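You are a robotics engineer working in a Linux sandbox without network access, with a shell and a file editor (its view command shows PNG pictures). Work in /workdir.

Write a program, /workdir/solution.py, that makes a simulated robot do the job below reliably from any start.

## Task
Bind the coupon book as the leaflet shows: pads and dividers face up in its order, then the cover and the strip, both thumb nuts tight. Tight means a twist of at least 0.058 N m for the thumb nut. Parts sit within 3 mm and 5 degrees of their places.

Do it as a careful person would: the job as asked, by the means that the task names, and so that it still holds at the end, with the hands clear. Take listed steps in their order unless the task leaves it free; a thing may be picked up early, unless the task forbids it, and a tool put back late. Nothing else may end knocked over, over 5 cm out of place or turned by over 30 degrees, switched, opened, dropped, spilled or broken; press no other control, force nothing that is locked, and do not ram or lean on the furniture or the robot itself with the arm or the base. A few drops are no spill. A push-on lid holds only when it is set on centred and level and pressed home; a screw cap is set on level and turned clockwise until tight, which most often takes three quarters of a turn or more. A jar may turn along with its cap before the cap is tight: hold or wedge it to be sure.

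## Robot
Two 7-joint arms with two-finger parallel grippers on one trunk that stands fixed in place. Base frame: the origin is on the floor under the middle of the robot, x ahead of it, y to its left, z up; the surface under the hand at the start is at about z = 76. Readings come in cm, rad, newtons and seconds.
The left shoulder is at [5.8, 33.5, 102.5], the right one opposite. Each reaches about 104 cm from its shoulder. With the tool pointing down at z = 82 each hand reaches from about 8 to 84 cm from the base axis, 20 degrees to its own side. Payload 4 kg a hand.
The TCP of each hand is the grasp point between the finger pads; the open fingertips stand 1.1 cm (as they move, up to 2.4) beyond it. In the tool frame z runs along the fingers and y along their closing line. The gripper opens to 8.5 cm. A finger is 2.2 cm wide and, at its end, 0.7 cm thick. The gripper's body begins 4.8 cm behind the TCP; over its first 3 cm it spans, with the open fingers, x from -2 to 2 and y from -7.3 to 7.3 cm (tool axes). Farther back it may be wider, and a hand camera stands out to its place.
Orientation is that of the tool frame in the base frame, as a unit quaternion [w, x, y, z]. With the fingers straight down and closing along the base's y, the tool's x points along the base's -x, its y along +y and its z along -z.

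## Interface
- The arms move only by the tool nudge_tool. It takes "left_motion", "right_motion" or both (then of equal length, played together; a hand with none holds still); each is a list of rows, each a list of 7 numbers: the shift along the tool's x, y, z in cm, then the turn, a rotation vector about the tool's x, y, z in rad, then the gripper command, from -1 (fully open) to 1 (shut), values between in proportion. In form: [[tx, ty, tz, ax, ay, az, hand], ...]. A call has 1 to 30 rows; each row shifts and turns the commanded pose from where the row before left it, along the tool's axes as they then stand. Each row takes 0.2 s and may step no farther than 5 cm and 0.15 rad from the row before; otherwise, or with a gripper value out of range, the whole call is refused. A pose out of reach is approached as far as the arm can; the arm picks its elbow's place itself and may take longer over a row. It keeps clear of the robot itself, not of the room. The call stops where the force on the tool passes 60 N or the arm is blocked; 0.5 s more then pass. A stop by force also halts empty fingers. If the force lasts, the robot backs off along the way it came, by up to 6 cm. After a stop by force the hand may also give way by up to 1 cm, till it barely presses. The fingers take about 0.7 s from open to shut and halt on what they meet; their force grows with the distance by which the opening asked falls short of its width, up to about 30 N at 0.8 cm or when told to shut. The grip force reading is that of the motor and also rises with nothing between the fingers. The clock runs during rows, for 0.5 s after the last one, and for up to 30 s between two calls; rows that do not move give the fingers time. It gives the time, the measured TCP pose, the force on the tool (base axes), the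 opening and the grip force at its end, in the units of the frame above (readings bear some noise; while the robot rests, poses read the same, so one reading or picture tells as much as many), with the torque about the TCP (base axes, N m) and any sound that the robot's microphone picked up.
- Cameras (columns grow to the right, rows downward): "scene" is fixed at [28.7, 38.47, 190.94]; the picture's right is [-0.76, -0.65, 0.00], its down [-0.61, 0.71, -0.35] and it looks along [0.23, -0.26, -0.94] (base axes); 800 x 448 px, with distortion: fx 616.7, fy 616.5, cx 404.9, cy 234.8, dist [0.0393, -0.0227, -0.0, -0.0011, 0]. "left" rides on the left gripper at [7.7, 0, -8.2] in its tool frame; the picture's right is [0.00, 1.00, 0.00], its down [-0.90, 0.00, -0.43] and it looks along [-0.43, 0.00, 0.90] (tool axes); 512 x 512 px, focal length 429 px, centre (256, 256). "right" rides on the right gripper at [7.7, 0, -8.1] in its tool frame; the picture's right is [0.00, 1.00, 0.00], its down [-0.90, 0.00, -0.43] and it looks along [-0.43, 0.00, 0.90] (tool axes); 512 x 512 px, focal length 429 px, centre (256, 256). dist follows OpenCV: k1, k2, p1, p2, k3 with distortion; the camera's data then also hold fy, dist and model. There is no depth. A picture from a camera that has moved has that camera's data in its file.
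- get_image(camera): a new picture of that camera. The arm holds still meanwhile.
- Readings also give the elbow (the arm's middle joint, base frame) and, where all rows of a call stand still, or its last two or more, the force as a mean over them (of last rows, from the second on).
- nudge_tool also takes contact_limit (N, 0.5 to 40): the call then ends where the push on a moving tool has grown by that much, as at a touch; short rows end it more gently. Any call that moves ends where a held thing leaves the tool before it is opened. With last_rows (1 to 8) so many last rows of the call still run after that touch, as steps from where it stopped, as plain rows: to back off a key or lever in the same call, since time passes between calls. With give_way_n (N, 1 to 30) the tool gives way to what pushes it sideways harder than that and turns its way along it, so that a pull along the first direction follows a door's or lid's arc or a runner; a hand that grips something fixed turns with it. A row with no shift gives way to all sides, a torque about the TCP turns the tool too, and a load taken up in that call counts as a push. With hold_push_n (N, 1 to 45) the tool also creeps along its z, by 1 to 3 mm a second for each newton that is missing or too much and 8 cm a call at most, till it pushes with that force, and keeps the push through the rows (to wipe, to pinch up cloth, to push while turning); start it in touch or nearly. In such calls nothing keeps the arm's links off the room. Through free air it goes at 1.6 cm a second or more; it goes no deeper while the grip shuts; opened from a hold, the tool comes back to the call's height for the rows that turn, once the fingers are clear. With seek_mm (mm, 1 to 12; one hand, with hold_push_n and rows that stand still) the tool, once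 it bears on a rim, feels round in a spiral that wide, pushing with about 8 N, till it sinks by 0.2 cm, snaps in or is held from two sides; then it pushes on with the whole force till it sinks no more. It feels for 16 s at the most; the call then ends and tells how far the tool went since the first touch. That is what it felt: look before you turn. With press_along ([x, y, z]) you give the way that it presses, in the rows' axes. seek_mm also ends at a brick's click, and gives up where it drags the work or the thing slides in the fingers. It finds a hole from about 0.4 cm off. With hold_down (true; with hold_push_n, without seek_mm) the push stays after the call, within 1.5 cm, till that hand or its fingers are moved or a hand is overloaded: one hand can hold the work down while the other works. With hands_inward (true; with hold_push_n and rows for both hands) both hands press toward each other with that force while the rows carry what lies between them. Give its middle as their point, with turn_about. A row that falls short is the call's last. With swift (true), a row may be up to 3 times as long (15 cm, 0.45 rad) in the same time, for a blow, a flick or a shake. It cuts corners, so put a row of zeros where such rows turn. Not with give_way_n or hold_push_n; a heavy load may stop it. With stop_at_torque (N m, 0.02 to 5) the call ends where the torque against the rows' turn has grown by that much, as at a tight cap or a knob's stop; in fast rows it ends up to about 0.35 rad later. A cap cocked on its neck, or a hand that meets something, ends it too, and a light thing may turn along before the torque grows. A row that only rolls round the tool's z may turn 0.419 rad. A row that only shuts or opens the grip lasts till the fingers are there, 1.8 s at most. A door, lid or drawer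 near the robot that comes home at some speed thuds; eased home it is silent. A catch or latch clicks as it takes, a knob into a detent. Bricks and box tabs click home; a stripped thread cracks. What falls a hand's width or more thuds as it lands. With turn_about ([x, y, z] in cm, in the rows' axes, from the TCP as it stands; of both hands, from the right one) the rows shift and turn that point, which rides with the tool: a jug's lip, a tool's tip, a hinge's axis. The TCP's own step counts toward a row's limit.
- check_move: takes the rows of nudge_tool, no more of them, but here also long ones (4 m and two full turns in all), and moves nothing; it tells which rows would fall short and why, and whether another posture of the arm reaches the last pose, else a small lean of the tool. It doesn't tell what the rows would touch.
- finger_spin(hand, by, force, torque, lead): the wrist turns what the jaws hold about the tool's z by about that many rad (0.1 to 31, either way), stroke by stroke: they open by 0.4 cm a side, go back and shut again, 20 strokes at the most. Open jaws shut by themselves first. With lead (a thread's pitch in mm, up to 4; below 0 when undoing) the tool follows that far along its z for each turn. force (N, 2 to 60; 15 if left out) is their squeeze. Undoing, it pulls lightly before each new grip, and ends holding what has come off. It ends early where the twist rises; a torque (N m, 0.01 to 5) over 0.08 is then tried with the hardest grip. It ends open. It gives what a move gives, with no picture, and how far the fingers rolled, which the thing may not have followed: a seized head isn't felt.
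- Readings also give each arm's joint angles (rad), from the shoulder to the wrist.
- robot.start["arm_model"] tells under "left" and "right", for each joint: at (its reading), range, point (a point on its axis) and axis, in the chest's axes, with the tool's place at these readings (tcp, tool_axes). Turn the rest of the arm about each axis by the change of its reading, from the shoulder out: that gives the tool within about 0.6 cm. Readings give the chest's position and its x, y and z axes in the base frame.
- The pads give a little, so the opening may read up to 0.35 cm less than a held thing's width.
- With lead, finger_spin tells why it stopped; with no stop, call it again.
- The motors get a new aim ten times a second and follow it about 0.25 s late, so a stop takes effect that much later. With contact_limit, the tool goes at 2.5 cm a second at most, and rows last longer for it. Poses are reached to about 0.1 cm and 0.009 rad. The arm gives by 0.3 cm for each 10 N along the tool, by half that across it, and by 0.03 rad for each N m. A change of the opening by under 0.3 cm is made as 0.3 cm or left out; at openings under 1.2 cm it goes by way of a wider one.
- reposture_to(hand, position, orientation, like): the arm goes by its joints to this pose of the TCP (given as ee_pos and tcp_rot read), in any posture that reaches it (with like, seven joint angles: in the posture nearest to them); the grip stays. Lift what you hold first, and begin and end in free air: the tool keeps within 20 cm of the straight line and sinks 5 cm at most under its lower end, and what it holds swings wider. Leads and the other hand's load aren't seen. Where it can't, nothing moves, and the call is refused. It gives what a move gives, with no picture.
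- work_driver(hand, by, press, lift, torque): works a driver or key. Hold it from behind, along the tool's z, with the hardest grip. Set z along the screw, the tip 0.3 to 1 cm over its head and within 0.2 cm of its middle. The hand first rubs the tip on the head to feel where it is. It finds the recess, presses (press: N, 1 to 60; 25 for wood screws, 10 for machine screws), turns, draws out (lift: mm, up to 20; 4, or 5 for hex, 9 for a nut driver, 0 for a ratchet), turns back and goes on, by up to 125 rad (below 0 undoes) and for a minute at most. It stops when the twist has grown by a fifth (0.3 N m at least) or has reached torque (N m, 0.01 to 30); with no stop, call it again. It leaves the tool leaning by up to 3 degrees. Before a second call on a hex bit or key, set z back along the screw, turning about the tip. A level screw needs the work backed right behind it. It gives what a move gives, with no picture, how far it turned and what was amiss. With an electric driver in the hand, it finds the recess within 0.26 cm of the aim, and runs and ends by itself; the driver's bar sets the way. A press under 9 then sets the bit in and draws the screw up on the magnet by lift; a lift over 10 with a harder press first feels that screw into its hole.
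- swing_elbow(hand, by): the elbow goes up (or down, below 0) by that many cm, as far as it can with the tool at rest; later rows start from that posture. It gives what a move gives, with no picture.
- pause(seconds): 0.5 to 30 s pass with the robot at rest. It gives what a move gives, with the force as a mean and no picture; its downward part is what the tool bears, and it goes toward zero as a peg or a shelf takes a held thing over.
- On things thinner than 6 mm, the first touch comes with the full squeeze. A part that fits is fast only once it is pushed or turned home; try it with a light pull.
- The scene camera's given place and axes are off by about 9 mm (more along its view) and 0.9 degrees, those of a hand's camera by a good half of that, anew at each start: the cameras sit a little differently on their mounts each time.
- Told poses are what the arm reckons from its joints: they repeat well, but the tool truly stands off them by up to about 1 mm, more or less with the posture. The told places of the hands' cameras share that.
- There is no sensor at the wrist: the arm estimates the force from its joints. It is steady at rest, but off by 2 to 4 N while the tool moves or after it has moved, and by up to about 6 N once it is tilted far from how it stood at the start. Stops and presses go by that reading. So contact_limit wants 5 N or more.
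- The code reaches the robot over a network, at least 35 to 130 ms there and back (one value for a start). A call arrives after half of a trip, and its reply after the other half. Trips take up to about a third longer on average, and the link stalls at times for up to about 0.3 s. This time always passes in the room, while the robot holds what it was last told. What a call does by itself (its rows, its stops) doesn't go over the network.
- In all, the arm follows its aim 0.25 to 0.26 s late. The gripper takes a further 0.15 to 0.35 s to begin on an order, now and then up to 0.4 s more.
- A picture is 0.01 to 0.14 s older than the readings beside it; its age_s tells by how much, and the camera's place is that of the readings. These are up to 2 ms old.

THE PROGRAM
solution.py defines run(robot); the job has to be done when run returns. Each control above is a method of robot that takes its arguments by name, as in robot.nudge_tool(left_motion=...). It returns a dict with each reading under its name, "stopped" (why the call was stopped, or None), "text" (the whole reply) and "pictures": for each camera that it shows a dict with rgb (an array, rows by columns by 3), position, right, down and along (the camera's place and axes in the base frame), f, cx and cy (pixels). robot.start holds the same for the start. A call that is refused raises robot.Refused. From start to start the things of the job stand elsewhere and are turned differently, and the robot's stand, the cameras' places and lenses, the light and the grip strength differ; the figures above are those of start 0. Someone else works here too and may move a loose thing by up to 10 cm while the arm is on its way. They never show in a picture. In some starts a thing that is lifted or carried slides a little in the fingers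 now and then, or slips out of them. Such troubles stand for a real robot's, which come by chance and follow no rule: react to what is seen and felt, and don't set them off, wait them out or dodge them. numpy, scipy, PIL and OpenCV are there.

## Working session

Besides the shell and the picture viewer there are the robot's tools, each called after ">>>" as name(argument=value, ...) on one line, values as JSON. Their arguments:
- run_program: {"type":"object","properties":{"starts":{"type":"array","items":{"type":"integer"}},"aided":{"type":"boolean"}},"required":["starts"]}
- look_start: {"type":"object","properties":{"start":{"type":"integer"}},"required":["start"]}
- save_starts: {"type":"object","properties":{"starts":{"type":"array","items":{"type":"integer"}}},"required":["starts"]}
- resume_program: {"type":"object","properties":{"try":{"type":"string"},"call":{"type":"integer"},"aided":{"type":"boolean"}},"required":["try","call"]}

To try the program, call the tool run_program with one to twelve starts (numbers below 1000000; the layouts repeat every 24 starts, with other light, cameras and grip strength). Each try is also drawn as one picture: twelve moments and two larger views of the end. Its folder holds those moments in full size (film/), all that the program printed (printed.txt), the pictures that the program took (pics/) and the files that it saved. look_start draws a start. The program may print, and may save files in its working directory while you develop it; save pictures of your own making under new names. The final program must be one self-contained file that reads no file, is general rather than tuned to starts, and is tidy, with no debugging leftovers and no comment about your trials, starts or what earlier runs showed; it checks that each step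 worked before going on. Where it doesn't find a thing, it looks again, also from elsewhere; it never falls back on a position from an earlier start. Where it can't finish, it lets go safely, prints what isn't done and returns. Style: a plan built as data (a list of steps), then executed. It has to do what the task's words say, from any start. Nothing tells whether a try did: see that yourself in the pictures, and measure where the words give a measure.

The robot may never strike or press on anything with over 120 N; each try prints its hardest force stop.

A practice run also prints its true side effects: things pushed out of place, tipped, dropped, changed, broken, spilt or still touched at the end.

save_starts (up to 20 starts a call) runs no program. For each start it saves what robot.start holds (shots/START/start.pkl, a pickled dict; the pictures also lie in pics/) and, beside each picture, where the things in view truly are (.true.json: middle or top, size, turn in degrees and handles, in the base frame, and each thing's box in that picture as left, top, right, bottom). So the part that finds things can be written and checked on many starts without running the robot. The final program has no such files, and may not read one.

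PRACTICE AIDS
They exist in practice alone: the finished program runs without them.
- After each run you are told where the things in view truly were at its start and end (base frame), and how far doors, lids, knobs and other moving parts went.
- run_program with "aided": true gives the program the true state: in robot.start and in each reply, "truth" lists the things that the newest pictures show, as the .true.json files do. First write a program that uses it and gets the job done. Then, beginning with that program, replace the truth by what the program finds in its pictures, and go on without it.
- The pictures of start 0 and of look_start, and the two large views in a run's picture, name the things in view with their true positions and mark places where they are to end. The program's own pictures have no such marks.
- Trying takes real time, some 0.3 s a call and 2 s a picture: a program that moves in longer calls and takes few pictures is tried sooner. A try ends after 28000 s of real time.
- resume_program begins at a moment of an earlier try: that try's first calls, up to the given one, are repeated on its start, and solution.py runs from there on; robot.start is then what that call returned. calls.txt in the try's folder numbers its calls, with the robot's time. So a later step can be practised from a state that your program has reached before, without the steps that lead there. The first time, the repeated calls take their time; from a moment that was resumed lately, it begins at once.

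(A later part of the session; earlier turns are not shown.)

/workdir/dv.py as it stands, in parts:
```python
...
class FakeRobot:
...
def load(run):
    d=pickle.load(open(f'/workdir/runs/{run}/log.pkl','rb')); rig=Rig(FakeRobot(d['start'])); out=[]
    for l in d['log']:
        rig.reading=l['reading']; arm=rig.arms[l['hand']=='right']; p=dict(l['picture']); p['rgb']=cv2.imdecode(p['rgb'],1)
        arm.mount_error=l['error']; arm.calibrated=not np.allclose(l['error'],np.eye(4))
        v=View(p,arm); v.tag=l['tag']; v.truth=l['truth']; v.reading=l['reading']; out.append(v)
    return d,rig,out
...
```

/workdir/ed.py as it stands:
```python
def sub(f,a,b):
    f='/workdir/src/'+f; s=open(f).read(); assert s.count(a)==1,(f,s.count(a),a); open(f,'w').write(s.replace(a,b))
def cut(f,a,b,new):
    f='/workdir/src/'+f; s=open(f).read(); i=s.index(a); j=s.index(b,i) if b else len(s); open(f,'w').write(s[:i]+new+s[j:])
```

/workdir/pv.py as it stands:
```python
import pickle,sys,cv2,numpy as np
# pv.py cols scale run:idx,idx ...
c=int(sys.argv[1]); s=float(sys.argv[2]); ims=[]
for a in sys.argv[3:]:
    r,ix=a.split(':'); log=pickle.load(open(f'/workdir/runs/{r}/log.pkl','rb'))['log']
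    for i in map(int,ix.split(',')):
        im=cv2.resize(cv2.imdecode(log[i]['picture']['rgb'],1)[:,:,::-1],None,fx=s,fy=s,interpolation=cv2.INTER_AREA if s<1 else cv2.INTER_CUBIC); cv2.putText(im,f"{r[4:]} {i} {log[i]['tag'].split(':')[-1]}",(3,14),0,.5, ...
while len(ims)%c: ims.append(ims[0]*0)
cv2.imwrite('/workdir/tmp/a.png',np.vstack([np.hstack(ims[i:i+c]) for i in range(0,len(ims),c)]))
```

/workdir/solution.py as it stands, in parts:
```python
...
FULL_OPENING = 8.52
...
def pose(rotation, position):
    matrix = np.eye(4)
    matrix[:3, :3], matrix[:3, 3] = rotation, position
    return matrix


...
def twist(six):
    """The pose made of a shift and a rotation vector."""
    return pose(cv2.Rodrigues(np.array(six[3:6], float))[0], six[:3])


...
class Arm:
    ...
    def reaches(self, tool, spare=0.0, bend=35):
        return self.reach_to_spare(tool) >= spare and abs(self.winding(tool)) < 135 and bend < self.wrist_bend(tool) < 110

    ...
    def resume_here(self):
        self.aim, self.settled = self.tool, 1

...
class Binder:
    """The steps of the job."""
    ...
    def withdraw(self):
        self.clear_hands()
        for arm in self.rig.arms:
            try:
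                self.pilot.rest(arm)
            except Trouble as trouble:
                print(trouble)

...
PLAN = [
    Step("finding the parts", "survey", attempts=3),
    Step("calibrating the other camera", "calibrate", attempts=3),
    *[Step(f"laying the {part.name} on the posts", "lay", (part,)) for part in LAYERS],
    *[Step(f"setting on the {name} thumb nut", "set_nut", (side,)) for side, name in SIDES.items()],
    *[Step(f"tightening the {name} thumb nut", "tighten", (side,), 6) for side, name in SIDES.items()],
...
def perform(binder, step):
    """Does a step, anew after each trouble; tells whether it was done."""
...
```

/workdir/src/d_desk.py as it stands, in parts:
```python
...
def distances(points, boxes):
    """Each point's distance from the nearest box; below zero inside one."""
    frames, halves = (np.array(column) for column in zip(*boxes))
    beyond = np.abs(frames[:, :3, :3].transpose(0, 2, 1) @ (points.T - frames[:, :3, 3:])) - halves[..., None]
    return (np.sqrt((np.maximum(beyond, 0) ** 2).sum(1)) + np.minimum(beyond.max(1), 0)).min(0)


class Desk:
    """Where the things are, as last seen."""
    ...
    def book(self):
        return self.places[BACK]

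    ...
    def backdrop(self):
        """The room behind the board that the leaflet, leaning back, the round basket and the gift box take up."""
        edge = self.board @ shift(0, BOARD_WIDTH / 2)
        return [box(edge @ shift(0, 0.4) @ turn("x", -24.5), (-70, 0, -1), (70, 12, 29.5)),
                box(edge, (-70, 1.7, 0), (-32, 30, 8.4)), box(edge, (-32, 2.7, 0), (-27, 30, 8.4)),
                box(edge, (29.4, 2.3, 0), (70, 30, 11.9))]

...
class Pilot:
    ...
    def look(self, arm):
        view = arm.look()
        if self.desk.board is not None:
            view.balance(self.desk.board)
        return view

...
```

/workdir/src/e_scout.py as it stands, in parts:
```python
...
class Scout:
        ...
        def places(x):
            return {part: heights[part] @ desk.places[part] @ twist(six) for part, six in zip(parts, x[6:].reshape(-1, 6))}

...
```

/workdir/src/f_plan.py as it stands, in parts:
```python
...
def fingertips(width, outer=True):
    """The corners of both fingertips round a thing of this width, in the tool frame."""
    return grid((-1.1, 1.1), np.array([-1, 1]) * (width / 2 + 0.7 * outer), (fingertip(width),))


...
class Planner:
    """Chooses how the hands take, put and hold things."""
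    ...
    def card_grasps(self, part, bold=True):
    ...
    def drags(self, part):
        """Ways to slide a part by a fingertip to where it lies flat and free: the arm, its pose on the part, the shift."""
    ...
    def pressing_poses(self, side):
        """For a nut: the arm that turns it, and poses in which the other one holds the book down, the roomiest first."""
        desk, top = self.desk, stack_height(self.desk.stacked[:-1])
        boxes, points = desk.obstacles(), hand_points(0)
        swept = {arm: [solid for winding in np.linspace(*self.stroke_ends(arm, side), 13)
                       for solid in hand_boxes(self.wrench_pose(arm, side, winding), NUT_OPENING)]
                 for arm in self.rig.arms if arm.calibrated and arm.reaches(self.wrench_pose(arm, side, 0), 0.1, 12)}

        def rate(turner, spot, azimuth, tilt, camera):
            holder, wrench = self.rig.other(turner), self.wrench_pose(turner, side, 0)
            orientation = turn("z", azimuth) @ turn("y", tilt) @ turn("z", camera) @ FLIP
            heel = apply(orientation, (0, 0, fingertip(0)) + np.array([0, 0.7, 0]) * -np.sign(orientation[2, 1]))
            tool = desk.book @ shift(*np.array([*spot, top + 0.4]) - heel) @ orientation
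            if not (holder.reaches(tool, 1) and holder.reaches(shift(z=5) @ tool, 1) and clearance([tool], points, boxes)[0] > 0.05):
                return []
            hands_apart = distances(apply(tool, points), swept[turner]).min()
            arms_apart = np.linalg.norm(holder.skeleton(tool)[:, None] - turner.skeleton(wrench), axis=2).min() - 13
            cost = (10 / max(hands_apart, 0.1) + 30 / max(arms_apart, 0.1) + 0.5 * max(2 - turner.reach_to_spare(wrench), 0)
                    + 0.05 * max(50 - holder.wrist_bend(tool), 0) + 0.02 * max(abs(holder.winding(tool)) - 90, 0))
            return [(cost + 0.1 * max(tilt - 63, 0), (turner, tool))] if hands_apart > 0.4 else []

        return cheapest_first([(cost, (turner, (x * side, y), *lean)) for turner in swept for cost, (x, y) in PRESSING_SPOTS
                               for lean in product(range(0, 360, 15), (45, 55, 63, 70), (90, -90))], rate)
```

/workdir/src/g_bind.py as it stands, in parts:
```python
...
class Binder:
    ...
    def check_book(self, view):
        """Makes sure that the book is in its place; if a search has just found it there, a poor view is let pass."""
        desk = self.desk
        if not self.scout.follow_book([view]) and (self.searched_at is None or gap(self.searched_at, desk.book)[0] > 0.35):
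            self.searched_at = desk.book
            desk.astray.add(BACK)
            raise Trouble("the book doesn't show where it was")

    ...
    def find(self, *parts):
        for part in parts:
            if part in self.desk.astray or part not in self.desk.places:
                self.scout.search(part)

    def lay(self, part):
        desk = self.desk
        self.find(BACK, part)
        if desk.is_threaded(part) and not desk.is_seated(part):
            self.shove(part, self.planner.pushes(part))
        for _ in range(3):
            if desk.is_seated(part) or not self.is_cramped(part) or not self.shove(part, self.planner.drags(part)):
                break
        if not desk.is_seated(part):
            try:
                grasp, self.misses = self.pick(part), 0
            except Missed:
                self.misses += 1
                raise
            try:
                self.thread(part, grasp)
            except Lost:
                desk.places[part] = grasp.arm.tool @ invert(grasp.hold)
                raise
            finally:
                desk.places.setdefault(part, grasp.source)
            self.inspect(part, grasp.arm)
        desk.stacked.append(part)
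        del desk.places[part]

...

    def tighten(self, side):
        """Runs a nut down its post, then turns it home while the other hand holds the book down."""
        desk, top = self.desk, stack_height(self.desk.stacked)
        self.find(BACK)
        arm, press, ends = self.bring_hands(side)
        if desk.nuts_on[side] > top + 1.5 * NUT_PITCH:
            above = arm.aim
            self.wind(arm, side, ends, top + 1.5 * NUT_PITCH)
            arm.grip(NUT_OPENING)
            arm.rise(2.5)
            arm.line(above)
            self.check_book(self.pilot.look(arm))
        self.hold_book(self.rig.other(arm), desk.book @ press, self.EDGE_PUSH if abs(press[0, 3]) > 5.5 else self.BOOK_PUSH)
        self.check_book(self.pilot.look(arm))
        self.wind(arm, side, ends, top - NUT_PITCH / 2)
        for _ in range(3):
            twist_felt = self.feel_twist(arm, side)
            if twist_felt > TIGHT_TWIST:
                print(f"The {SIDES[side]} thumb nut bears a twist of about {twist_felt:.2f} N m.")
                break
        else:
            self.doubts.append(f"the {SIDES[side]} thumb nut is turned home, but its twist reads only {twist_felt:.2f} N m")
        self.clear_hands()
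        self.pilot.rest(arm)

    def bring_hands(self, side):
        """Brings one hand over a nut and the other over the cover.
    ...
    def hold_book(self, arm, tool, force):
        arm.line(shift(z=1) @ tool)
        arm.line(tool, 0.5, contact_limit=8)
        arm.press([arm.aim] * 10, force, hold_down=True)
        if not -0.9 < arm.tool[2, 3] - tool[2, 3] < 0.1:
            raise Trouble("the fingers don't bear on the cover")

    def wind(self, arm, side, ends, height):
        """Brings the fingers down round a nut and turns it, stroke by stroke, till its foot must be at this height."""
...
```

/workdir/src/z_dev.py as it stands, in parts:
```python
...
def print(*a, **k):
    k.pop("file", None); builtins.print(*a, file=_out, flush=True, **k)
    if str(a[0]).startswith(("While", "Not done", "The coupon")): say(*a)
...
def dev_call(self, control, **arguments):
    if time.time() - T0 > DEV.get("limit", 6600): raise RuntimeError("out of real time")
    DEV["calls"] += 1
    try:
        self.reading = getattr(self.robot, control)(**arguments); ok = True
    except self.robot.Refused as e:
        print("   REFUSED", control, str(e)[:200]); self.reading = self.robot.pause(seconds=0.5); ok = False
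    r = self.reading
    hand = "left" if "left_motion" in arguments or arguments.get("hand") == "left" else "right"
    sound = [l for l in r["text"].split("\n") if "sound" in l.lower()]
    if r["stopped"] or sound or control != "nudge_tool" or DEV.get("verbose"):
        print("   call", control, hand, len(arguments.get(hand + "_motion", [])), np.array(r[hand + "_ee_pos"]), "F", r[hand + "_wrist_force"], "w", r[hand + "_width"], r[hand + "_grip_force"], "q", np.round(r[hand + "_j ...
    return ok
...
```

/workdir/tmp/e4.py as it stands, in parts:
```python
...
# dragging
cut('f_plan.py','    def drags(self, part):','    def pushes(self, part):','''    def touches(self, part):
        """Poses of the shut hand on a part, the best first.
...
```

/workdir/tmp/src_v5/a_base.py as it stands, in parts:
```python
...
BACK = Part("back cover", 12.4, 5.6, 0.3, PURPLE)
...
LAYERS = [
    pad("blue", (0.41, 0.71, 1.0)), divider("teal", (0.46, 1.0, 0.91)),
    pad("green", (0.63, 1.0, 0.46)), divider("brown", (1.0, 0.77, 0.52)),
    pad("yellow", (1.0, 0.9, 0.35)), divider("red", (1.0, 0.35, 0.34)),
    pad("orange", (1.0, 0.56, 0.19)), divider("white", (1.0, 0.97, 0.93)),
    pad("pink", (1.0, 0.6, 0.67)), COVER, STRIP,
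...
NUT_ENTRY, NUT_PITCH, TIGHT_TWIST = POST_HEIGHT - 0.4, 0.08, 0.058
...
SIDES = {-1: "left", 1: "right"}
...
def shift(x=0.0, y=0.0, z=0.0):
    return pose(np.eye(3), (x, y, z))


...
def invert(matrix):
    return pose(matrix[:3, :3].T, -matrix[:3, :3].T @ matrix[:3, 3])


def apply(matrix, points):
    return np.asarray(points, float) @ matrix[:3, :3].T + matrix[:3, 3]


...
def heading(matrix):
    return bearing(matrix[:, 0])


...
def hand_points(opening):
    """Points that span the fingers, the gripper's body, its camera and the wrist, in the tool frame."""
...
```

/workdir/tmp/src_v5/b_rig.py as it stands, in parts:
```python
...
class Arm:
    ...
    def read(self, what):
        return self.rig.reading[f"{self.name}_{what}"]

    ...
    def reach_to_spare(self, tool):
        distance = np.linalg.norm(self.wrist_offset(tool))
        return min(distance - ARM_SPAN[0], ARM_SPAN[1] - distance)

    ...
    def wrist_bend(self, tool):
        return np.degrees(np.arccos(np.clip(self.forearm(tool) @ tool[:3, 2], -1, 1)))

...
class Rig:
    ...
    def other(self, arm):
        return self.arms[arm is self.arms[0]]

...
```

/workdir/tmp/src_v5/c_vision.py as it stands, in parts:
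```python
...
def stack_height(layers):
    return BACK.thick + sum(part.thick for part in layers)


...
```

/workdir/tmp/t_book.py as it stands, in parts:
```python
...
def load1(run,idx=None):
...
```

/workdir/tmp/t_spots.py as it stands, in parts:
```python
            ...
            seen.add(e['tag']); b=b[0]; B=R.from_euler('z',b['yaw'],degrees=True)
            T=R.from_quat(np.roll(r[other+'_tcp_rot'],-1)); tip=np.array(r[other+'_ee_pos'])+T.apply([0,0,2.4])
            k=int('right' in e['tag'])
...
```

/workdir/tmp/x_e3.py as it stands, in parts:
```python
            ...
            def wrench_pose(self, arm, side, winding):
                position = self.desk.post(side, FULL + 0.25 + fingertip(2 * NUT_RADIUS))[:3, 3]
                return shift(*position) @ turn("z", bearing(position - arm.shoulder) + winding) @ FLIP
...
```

```bash
cd /workdir; cat > tmp/e_hold.py <<'E'
from ed import *
f='src/g_bind.py'
cut(f,'    def tighten(self, side):','        for _ in range(3):\n            twist_felt','''    def tighten(self, side):
        """Turns a nut home while the other hand holds the book down."""
        desk = self.desk
        self.find(BACK)
        arm, press, ends = self.bring_hands(side)
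        self.hold_book(self.rig.other(arm), desk.book @ press, self.EDGE_PUSH if abs(press[0, 3]) > 5.5 else self.BOOK_PUSH)
        self.check_book(self.pilot.look(arm))
        self.wind(arm, side, ends, stack_height(desk.stacked) - NUT_PITCH)
''')
E
PYTHONPATH=. python tmp/e_hold.py; ./mk.sh; python - <<'E'
exec(open('/workdir/dv.py').read())
print(NUT_ENTRY, stack_height(LAYERS), NUT_PITCH, (NUT_ENTRY-stack_height(LAYERS)+NUT_PITCH)/NUT_PITCH*360/167, TIGHT_TWIST)
E
grep -h "While\|pressed\|Trace\|Error\|^== " runs/034_start{8,22,18,4,13,21,9,17}/dev.txt | grep -v "== laying\|== drop\|== find\|== calib" | cut -c1-130 | uniq | head -70; grep -h -B6 -A8 "missed" runs/033_start5/dev.txt | cut -c1-170 | head -40
```

```text
2265 solution.py
5.0 4.449999999999999 0.08 16.976047904191635 0.058
While laying the green pad on the posts: the green pad has left the fingers.
   pressed left [41.78, 38.1, 80.73] [0.9, -0.8, 7.3]
   pressed left [40.74, 38.37, 80.71] [3.6, -1.6, 5.6]
   pressed left [37.46, 39.2, 79.78] [0.2, -0.9, 3.5]
Traceback (most recent call last):
RuntimeError: out of real time
Traceback (most recent call last):
RuntimeError: out of real time
   pressed left [42.64, 36.36, 79.12] [-2.8, 0.5, 4.9]
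   pressed left [41.88, 36.35, 79.13] [0.4, 0.2, 6.3]
   pressed left [39.94, 36.29, 79.11] [4.3, -0.1, 7.2]
Traceback (most recent call last):
RuntimeError: out of real time
Traceback (most recent call last):
RuntimeError: out of real time
   pressed left [45.73, 33.64, 80.72] [-2.5, 0.5, 5.6]
Traceback (most recent call last):
RuntimeError: out of real time
Traceback (most recent call last):
RuntimeError: out of real time
Traceback (most recent call last):
RuntimeError: out of real time
Traceback (most recent call last):
RuntimeError: out of real time
   pressed left [38.93, 37.32, 79.33] [0.0, -1.3, 5.4]
   pressed left [38.31, 37.8, 79.14] [1.0, -2.9, 6.7]
   pressed left [36.37, 38.82, 79.14] [0.5, -2.2, 4.3]
Traceback (most recent call last):
RuntimeError: out of real time
Traceback (most recent call last):
RuntimeError: out of real time
   pressed left [63.53, 8.55, 79.1] [-5.1, 0.4, 6.1]
   pressed left [63.6, 9.21, 79.14] [-3.1, -2.4, 5.9]
   pressed left [63.67, 11.31, 79.14] [-2.6, -4.5, 6.1]
Traceback (most recent call last):
RuntimeError: out of real time
Traceback (most recent call last):
RuntimeError: out of real time
While laying the orange pad on the posts: the orange pad has left the fingers.
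Traceback (most recent call last):
RuntimeError: out of real time
Traceback (most recent call last):
RuntimeError: out of real time
Traceback (most recent call last):
RuntimeError: out of real time
While laying the red divider on the posts: the red divider has left the fingers.
Traceback (most recent call last):
RuntimeError: out of real time
Traceback (most recent call last):
RuntimeError: out of real time
Traceback (most recent call last):
RuntimeError: out of real time
   book True support 0.98 sight 1.00 moved [-0.02 -0.  ] -0.10  vs truth [ 0.1  -0.07 -0.  ] yaw 0.4 tilt 0.0/0
   real 76 s
== laying the brown divider on the posts t 189.3
   grasp left x0.0 s180 t0 r5 o0.70
   [pic 27 pick t195.1]
   spot ('0.96 sight 1.00', array([-0.04,  0.03, -0.04]), 'discord 0.05', ' vs truth [ 0.07 -0.11 -0.04] yaw 0.0 tilt 0.2/0')
While laying the brown divider on the posts: the fingers missed the brown divider.
   [pic 28 glances t213.0]
   [pic 29 glances t216.5]
   recognise brown divider True (array([ 46.55, -16.17,  77.4 ]), ' vs truth [-0.02  0.02  0.  ] yaw 0.1 tilt 0.0/0')
   book False support 0.00 sight 0.00 moved [0. 0.] -0.00 
   grasp left x0.3 s2 t-45 r4 o0.70
   [pic 30 pick t244.8]
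   spot ('0.89 sight 1.00', array([-0.03, -0.19, -0.07]), 'discord 0.15', ' vs truth [-0.05 -0.17 -0.07] yaw 0.1 tilt 0.4/0')
   grip 4.50 5.37 33.9 [-0.9, 2.9, 2.0]
--
   book True support 0.93 sight 1.00 moved [0.01 0.02] 0.23  vs truth [ 0.09 -0.1  -0.  ] yaw -0.2 tilt 0.0/0
   [pic 78 glances t624.1]
   [pic 79 glances t627.5]
   grasp left x-4.2 s-1 t-24 r-3 o0.03
   [pic 80 pick t640.4]
   spot ('0.84 sight 1.00', array([-0.09, -0.01, -0.09]), 'discord 0.04', ' vs truth [ 0.04  0.   -0.07] yaw 0.4 tilt 11.6/180')
While laying the binding strip on the posts: the fingers missed the binding strip.
   [pic 81 glances t655.6]
   [pic 82 glances t659.1]
   recognise binding strip True (array([64.63, 17.04, 76.61]), ' vs truth [ 0.09 -0.02  0.01] yaw 0.3 tilt 11.7/180')
   book True support 0.88 sight 1.00 moved [-0.   -0.02] -0.09  vs truth [ 0.09 -0.12 -0.  ] yaw -0.3 tilt 0.0/0
   grasp left x-4.2 s-1 t-24 r-3 o0.04
   [pic 83 pick t672.0]
   spot ('0.83 sight 1.00', array([-0.01,  0.  , -0.07]), 'discord 0.03', ' vs truth [ 0.08 -0.01 -0.06] yaw 0.6 tilt 11.6/180')
While laying the binding strip on the posts: the fingers missed the binding strip.
   [pic 84 glances t688.1]
   [pic 85 glances t691.6]
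   recognise binding strip True (array([64.82, 16.88, 76.66]), ' vs truth [ 0.06 -0.04  0.06] yaw -0.3 tilt 11.9/180')
   book True support 0.89 sight 1.00 moved [-0.02 -0.  ] 0.02  vs truth [ 0.08 -0.13 -0.  ] yaw -0.3 tilt 0.0/0
   grasp left x-4.2 s-1 t-24 r-3 o0.09
   [pic 86 pick t705.1]
   spot ('0.83 sight 1.00', array([-0.01, -0.03, -0.09]), 'discord 0.02', ' vs truth [ 0.05 -0.05 -0.03] yaw -0.0 tilt 11.9/180')
While laying the binding strip on the posts: the fingers missed the binding strip.
   [pic 87 glances t719.8]
Traceback (most recent call last):
  File "/workdir/tmp/e_hold.py", line 3, in <module>
    cut(f,'    def tighten(self, side):','        for _ in range(3):\n            twist_felt','''    def tighten(self, side):
    ~~~^^^^^^^^^^^^^^^^^^^^^^^^^^^^^^^^^^^^^^^^^^^^^^^^^^^^^^^^^^^^^^^^^^^^^^^^^^^^^^^^^^^^^^^^^^^^^^^^^^^^^^^^^^^^^^^^^^^^^^
            """Turns a nut home while the other hand holds the book down."""
            ^^^^^^^^^^^^^^^^^^^^^^^^^^^^^^^^^^^^^^^^^^^^^^^^^^^^^^^^^^^^^^^^
    ...<5 lines>...
            self.wind(arm, side, ends, stack_height(desk.stacked) - NUT_PITCH)
            ^^^^^^^^^^^^^^^^^^^^^^^^^^^^^^^^^^^^^^^^^^^^^^^^^^^^^^^^^^^^^^^^^^
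    ''')
    ^^^^
  File "/workdir/ed.py", line 4, in cut
    f='/workdir/src/'+f; s=open(f).read(); i=s.index(a); j=s.index(b,i) if b else len(s); open(f,'w').write(s[:i]+new+s[j:])
                           ~~~~^^^
FileNotFoundError: [Errno 2] No such file or directory: '/workdir/src/src/g_bind.py'
```

```bash
cd /workdir; python pv.py 3 1 034_start5:27,28,29; grep -n "nudge" runs/034_start5/calls.txt | tail -22 | cut -c1-250
```

```text
95:95 176.4 s nudge_tool
96:96 178.5 s nudge_tool
97:97 180.4 s nudge_tool
98:98 181.5 s nudge_tool
100:100 186.9 s nudge_tool
102:102 188.5 s nudge_tool
103:103 189.7 s nudge_tool
104:104 192.4 s nudge_tool
106:106 194.7 s nudge_tool
107:107 196.0 s nudge_tool
108:108 197.6 s nudge_tool
111:111 202.7 s nudge_tool
113:113 204.0 s nudge_tool
114:114 206.0 s nudge_tool
115:115 207.2 s nudge_tool
116:116 208.7 s nudge_tool
117:117 209.7 s nudge_tool
118:118 211.1 s nudge_tool
120:120 216.2 s nudge_tool
122:122 220.8 s nudge_tool
125:125 224.5 s nudge_tool
128:128 242.0 s nudge_tool
```

View /workdir/tmp/a.png

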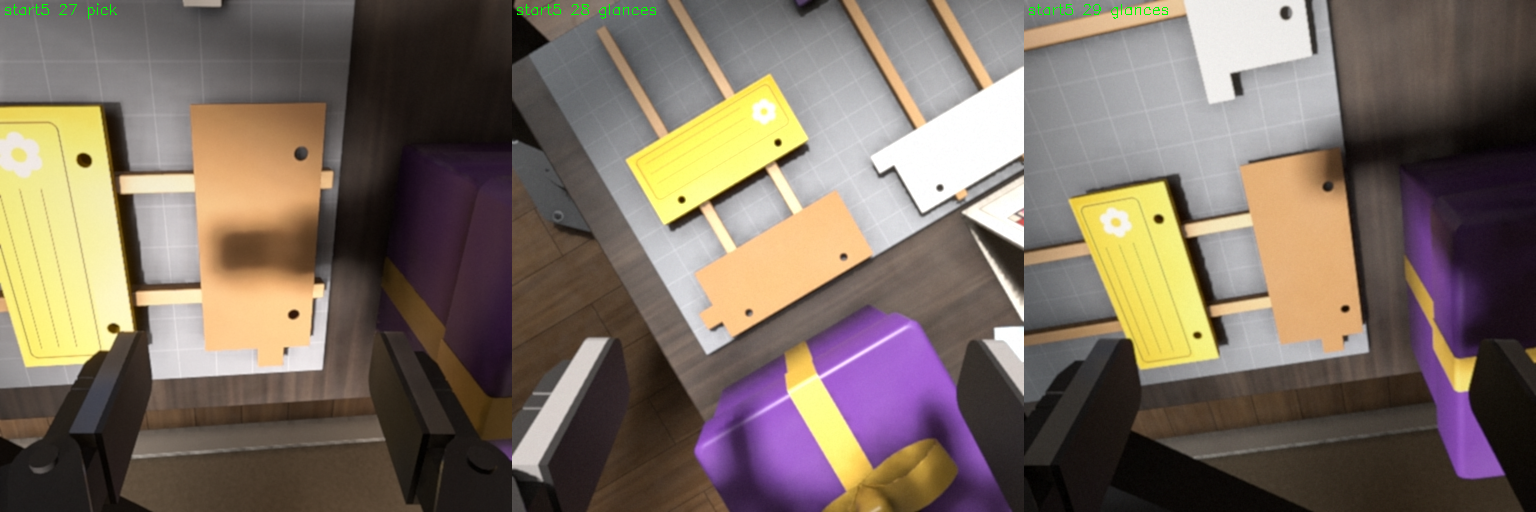

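```bash
cd /workdir; sed -i "s#f='src/g_bind.py'#f='g_bind.py'#" tmp/e_hold.py; PYTHONPATH=. python tmp/e_hold.py; ./mk.sh; cat > tmp/t_5.py <<'E'
__name__='x'; exec(open('/workdir/tmp/t_book.py').read())
d,rig,get=load1('034_start5')
v,desk,S=get(27)
for a in rig.arms: a.calibrated=True
part=LAYERS[3]; print(part, desk.places[part][:3,3])
P=Planner(rig,desk)
for g in islice(P.card_grasps(part),4):
    T=g.source@g.hold; print(g.arm.name, T[:3,3], T[:3,2], 'tips',apply(T,fingertips(part.width,False))[:,2], 'open', apply(T,fingertips(part.width+1,False))[:,2], 'spare %.1f bend %.0f'%(g.arm.reach_to_spare(T), g.arm.wrist_bend(T)), 'room %.2f'%distances(apply(T,hand_points(part.width+1)),desk.backdrop()).min())
desk.places[part]=shift(46.64,-16.33,77.4)@shift(*-desk.places[part][:3,3])@desk.places[part]
t=time.time(); print([ (g.arm.name,(g.source@g.hold)[:3,2]) for g in islice(P.card_grasps(part),4)],time.time()-t)
t=time.time(); print([(a.name,T[:3,3],w) for a,T,w in islice(P.drags(part),3)],time.time()-t)
E
python tmp/t_5.py; grep -n "def fingertip" -A6 src/a_base.py; grep -n "def backdrop" -A16 src/d_desk.py; grep -n "def hand_points" -B22 -A10 src/a_base.py
```

```text
2258 solution.py
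Part(name='brown divider', length=12.0, width=5.4, thick=0.15, colour=(1.0, 0.77, 0.52), hole_y=1.8, tab=1.2, spine=None, daisy=None) [ 45.94 -15.66  77.4 ]
left [ 45.84 -15.56  79.01] [ 0.06 -0.06 -1.  ] tips [76.76 77.23 76.76 77.23] open [76.96 77.51 76.96 77.51] spare 12.7 bend 50 room 0.07
left [ 46.34 -15.07  79.01] [ 0.06 -0.06 -1.  ] tips [76.76 77.23 76.76 77.23] open [76.96 77.51 76.96 77.51] spare 12.8 bend 50 room 0.07
left [ 45.35 -16.06  79.01] [ 0.06 -0.06 -1.  ] tips [76.76 77.23 76.76 77.23] open [76.96 77.51 76.96 77.51] spare 12.6 bend 51 room 0.07
left [ 45.84 -15.56  79.01] [ 0.06 -0.06 -1.  ] tips [77.23 76.76 77.23 76.76] open [77.51 76.96 77.51 76.96] spare 12.7 bend 50 room 0.07
[] 5.925330638885498
[('right', array([ 46.64, -16.33,  80.09]), array([ 6.  , 10.39,  0.  ])), ('left', array([ 45.69, -15.37,  80.09]), array([ 6.  , 10.39,  0.  ]))] 0.17082524299621582
181:def fingertip(opening):
182-    """How far the fingertips stand beyond the TCP."""
183-    return np.sqrt(5.715 ** 2 - (opening / 2 - 0.49) ** 2) - 3.254
184-
185-
186-def finger_sections(opening):
187-    """Sections of a finger from its tip to its knuckle: z, half thickness in x, inner y and outer y."""
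96:    def backdrop(self):
97-        """The room behind the board that the leaflet, leaning back, the round basket and the gift box take up."""
98-        edge = self.board @ shift(0, BOARD_WIDTH / 2)
99-        return [box(edge @ shift(0, 0.4) @ turn("x", -24.5), (-70, 0, -1), (70, 12, 29.5)),
100-                box(edge, (-70, 1.7, 0), (-32, 30, 8.4)), box(edge, (-32, 2.7, 0), (-27, 30, 8.4)),
101-                box(edge, (29.4, 2.3, 0), (70, 30, 11.9))]
102-
103-    def book_boxes(self):
104-        """Boxes around the stack, the posts with the gap between them, and the nuts on them."""
105-        cards, reach = [part for part in self.stacked if part is not STRIP], HOLE_X + POST_RADIUS
106-        return [part_box(replace(BACK, tab=max(card.tab for card in [BACK] + cards)), self.book, stack_height(cards)),
107-                part_box(STRIP, self.post(0, 0), stack_height(self.stacked)),
108-                box(self.post(0, 0), (-reach, -POST_RADIUS, 0), (reach, POST_RADIUS, POST_HEIGHT)),
109-                *[nut_box(self.post(side, height)) for side, height in self.nuts_on.items()]]
110-
111-    def fixtures(self, but=None):
112-        """Boxes around all that stands on the desk, but for one part and the loose nuts."""
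180-
181-def fingertip(opening):
182-    """How far the fingertips stand beyond the TCP."""
183-    return np.sqrt(5.715 ** 2 - (opening / 2 - 0.49) ** 2) - 3.254
184-
185-
186-def finger_sections(opening):
187-    """Sections of a finger from its tip to its knuckle: z, half thickness in x, inner y and outer y."""
188-    tip, half = fingertip(opening), opening / 2
189-    return np.array([(tip, 1.1, half, half + 0.7), (tip - 2.0, 1.1, half, half + 0.75),
190-                     (tip - 3.75, 1.4, half, half + 1.7), (tip - 5.1, 1.9, half, half + 3.1),
191-                     (-7.5, 2.0, 0.0, 6.3 + opening / 12)])
192-
193-
194-def finger_slices(opening):
195-    """The same at closer intervals."""
196-    sections = finger_sections(opening)
197-    levels = np.r_[sections[0, 0] - np.array([0, 0.5, 1.1, 2, 3, 3.75, 4.4, 5.1]), -4.2, -5.5, -6.5, -7.5]
198-    return np.transpose([np.interp(-levels, -sections[:, 0], column) for column in sections.T])
199-
200-
201-@lru_cache
202:def hand_points(opening):
203-    """Points that span the fingers, the gripper's body, its camera and the wrist, in the tool frame."""
204-    points = [grid((-thick, 0, thick), (-outer, -inner, inner, outer), (z,)) for z, thick, inner, outer in finger_slices(opening)]
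205-    around = np.radians(np.arange(0, 360, 30))
206-    for z, radius in ((-9, 3.9), (-13, 3.9), (-17, 4.6), (-24, 4.6), (-31, 4.8)):
207-        points.append(np.c_[radius * np.cos(around), radius * np.sin(around), np.full(12, z)])
208-    points.append(grid((5.6, 10.0), (-2.3, 0, 2.3), (-7.6, -11)))
209-    return np.vstack(points)
```

```bash
cd /workdir; cat > tmp/t_sp5.py <<'E'
__name__='x'; exec(open('/workdir/tmp/t_book.py').read())
import time,sys
for s in map(int,sys.argv[1:]):
  for f in sorted(glob.glob(f'/workdir/runs/0[23]*_start{s}/log.pkl'))[::-1]:
    try:
        d=pickle.load(open(f,'rb')); rig=Rig(FakeRobot(d['start'])); S=pickle.loads(d['log'][-1]['state'])
        desk=Desk(); desk.board=S['board']; desk.places={BACK:S['places'][BACK.name]}; desk.rails=S['rails']; desk.stacked=list(LAYERS); desk.nuts_on={-1:5.0,1:5.0}
    except Exception as e: continue
    for a in rig.arms: a.calibrated=True
    out=[]
    for side in SIDES:
        try: out.append((side,[(a.name,(invert(desk.book)@T)[:2,3].round(1).tolist(),'%.1f'%a.reach_to_spare(Planner(rig,desk).wrench_pose(a,side,0))) for a,T in islice(Planner(rig,desk).pressing_poses(side),1)]))
        except Trouble as e: out.append((side,str(e)))
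    print(f[14:-8],desk.book[:2,3],'%.0f'%heading(desk.book),out); break
  else: print(s,'no log')
E
(python tmp/t_sp5.py 1 2 3 6 7 10 19 & python tmp/t_sp5.py 11 12 14 15 20 23; wait)
```

```text
027_start11 [67.71  4.63] -135 [(-1, [('left', [3.6, -1.7], '0.3')]), (1, [('right', [-3.8, -1.8], '2.6')])]
028_start12 [64.19  8.21] -134 [(-1, [('left', [3.6, -1.7], '4.8')]), (1, [('right', [-3.8, -1.8], '3.7')])]
025_start14 [44.91 41.06] -93 [(-1, [('left', [3.8, -1.8], '18.1')]), (1, [('left', [7.0, -3.7], '16.3')])]
029_start15 [67.52  4.7 ] -135 [(-1, [('left', [3.6, -1.7], '0.4')]), (1, [('right', [-3.8, -1.8], '2.7')])]
029_start20 [63.96  8.1 ] -135 [(-1, [('left', [3.6, -1.7], '4.9')]), (1, [('right', [-3.8, -1.8], '4.0')])]
028_start23 [64.19  1.27] -135 [(-1, [('left', [3.6, -1.7], '2.0')]), (1, [('right', [-3.8, -1.8], '7.0')])]
029_start1 [63.96  1.05] -135 [(-1, [('left', [3.6, -1.7], '2.3')]), (1, [('right', [-3.8, -1.8], '7.3')])]
025_start2 [64.36  8.1 ] -134 [(-1, [('left', [3.6, -1.7], '4.9')]), (1, [('right', [-3.8, -1.8], '3.6')])]
028_start3 [64.3   1.14] -136 [(-1, [('left', [3.6, -1.7], '1.8')]), (1, [('right', [-3.8, -1.8], '7.2')])]
025_start6 [44.7  41.02] -90 [(-1, [('left', [3.8, -1.8], '18.0')]), (1, [('left', [7.0, -3.7], '16.6')])]
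027_start7 [64.52  0.9 ] -136 [(-1, [('left', [3.6, -1.7], '1.7')]), (1, [('right', [-3.8, -1.8], '7.0')])]
029_start10 [64.02 -5.98] -135 [(-1, [('right', [2.9, -2.4], '2.9')]), (1, [('right', [-3.8, -1.8], '10.2')])]
034_start19 [67.52  4.6 ] -134 [(-1, [('left', [3.6, -1.7], '0.4')]), (1, [('right', [-3.8, -1.8], '2.7')])]
```

```bash
cd /workdir; grep -n "ARM_SPAN\|UPPER_ARM\b.*=\|WRIST_LENGTH.*=" src/a_base.py; grep -h "stroke\|pressed\|cannot\|fell short" runs/031_start19/dev.txt | cut -c1-170 | sed -n '1,9p'; python - <<'E'
import pickle,numpy as np
d=pickle.load(open('/workdir/runs/031_start19/log.pkl','rb')); m=d['start']['arm_model']['left']; print(np.round(m['range'],2)[3], np.round(m['point'],2).tolist())
E
cat runs/0[23]*/dev.txt | grep "cannot follow" | sed 's/.*spare \([-0-9.]*\) .*/\1/' | sort -n | uniq -c | head -12; cat runs/03*/dev.txt | grep -c "fell short"
```

```text
66:UPPER_ARM, FOREARM, WRIST_LENGTH = 42.1, 31.4, 30.95
67:ARM_SPAN = (26.0, 72.8)
   pressed right [61.48, 1.36, 82.4] [-3.3, -4.5, 19.1]
   stroke -84 [71.98, 6.42, 83.74] [ 0.3  1.3 -0.5  0.4  0.5  1.5  1.3] nut 4.96 25.1 M -0.02 18.6 [61.59, 1.45, 82.41] t 504.1 real 2048
   stroke -84 [72.02, 6.47, 83.75] [ 0.3  1.3 -0.5  0.4  0.5  1.5  1.4] nut 4.93 21.7 M -0.14 18.1 [61.61, 1.48, 82.41] t 512.2 real 2199
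   stroke -84 [72.01, 6.48, 83.77] [ 0.3  1.3 -0.6  0.4  0.6  1.5  1.3] nut 4.89 25.7 M 0.15 18.2 [61.63, 1.5, 82.37] t 520.8 real 2349
   stroke -84 [72.04, 6.44, 83.78] [ 0.3  1.3 -0.6  0.4  0.5  1.5  1.4] nut 4.85 25.0 M 0.03 18.6 [61.64, 1.49, 82.44] t 529.1 real 2521
   stroke -84 [72.04, 6.49, 83.79] [ 0.3  1.3 -0.5  0.4  0.5  1.5  1.4] nut 4.81 20.7 M 0.07 18.1 [61.66, 1.51, 82.42] t 538.1 real 2687
   stroke -84 [72.04, 6.51, 83.79] [ 0.3  1.3 -0.6  0.4  0.6  1.5  1.3] nut 4.78 26.8 M 0.13 18.2 [61.66, 1.51, 82.42] t 546.1 real 2808
   stroke -83 [72.0, 6.42, 83.75] [ 0.3  1.3 -0.6  0.4  0.5  1.5  1.3] nut 4.74 25.2 M -0.01 18.1 [61.65, 1.5, 82.42] t 554.3 real 2991
   stroke -84 [72.01, 6.47, 83.77] [ 0.3  1.3 -0.5  0.4  0.5  1.5  1.4] nut 4.70 25.1 M -0.13 18.9 [61.66, 1.49, 82.43] t 563.1 real 3171
[0.03 2.53] [[6.0, 33.0, -12.84], [5.68, 33.43, 0.0], [15.11, 41.28, 17.1], [24.68, 48.15, 34.54], [41.86, 36.61, 31.98], [50.71, 30.97, 30.51], [50.71, 30.98, 13.76]]
      8 1.7
     33 3.2
      1 3.4
     33 3.8
      1 4.0
      1 4.3
      3 4.6
      3 4.7
      1 5.3
      1 5.4
      1 5.5
      1 5.6
74
```

```bash
cd /workdir; PYTHONPATH=. python - <<'E'
from ed import *
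sub('f_plan.py','arm.reaches(self.wrench_pose(arm, side, 0), 0.1, 12)','arm.reaches(self.wrench_pose(arm, side, 0), -0.4, 12)')
E
./mk.sh; cp solution.py tmp/final_v6.py; cp -r src tmp/src_v6; cat > tmp/t_fake.py <<'E'
__name__='x'; exec(open('/workdir/tmp/t_book.py').read())
d,rig,get=load1('033_start19')
i=[k for k,e in enumerate(d['log']) if e['tag'].startswith('tight')][0]
v,desk,S=get(i)
class Sim:
    def __init__(s): s.start=d['start']; s.r=dict(rig.reading); s.n=0
    def put(s,h,T): s.r[h+'_ee_pos']=T[:3,3].tolist(); s.r[h+'_tcp_rot']=np.roll(Rotation.from_matrix(T[:3,:3]).as_quat(),1).tolist()
    def nudge_tool(s,**k):
        s.n+=1; s.r=dict(s.r); s.r['stopped']=None
        for h in ('left','right'):
            if h+'_motion' in k:
                T=pose(Rotation.from_quat(np.roll(s.r[h+'_tcp_rot'],-1)).as_matrix(),s.r[h+'_ee_pos'])
                for row in k[h+'_motion']:
                    assert np.linalg.norm(row[:3])<=5 and (np.linalg.norm(row[3:6])<=0.15 or (not any(row[:5]) and abs(row[5])<=0.419)),row
                    T=T@twist(np.array(row[:6]))
                w=(1-row[6])/2*FULL_OPENING
                hit=0.3<w<1.5
                s.r[h+'_width']=1.6 if hit else w; s.r[h+'_grip_force']=18 if hit else 0; s.r[h+'_moment']=[0,0,0.1*hit]
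                s.put(h,T)
        return s.r
    def check_move(s,**k): return {}
    def reposture_to(s,hand,position,orientation,like):
        s.r=dict(s.r); s.r[hand+'_ee_pos']=position; s.r[hand+'_tcp_rot']=orientation; s.r[hand+'_joint angles']=like; return s.r
    class Refused(Exception): pass
sim=Sim(); B=Binder(sim); B.rig.reading=sim.r
for a in B.rig.arms: a.calibrated=True; a.resume_here()
B.desk.__dict__.update(desk.__dict__); B.check_book=lambda v: None; B.pilot.look=lambda a: None
st=Binder.stroke; cnt=[0]
def stroke(self,*a): cnt[0]+=1; st(self,*a)
Binder.stroke=stroke
for step in PLAN[15:]: print(step.what, perform(B,step), cnt, sim.n, B.desk.nuts_on)
B.withdraw()
E
timeout 100 python tmp/t_fake.py; echo 'DEV["limit"] = 11500' > tmp/x_fin.py; ./mk.sh tmp/x_fin.py
```

```text
2258 solution.py
The left thumb nut bears a twist of about 0.10 N m.
tightening the left thumb nut True [18] 53 {-1: np.float64(4.359777777777782), 1: 5.0}
The right thumb nut bears a twist of about 0.10 N m.
tightening the right thumb nut True [36] 105 {-1: np.float64(4.359777777777782), 1: np.float64(4.359777777777782)}
2367 solution.py
```

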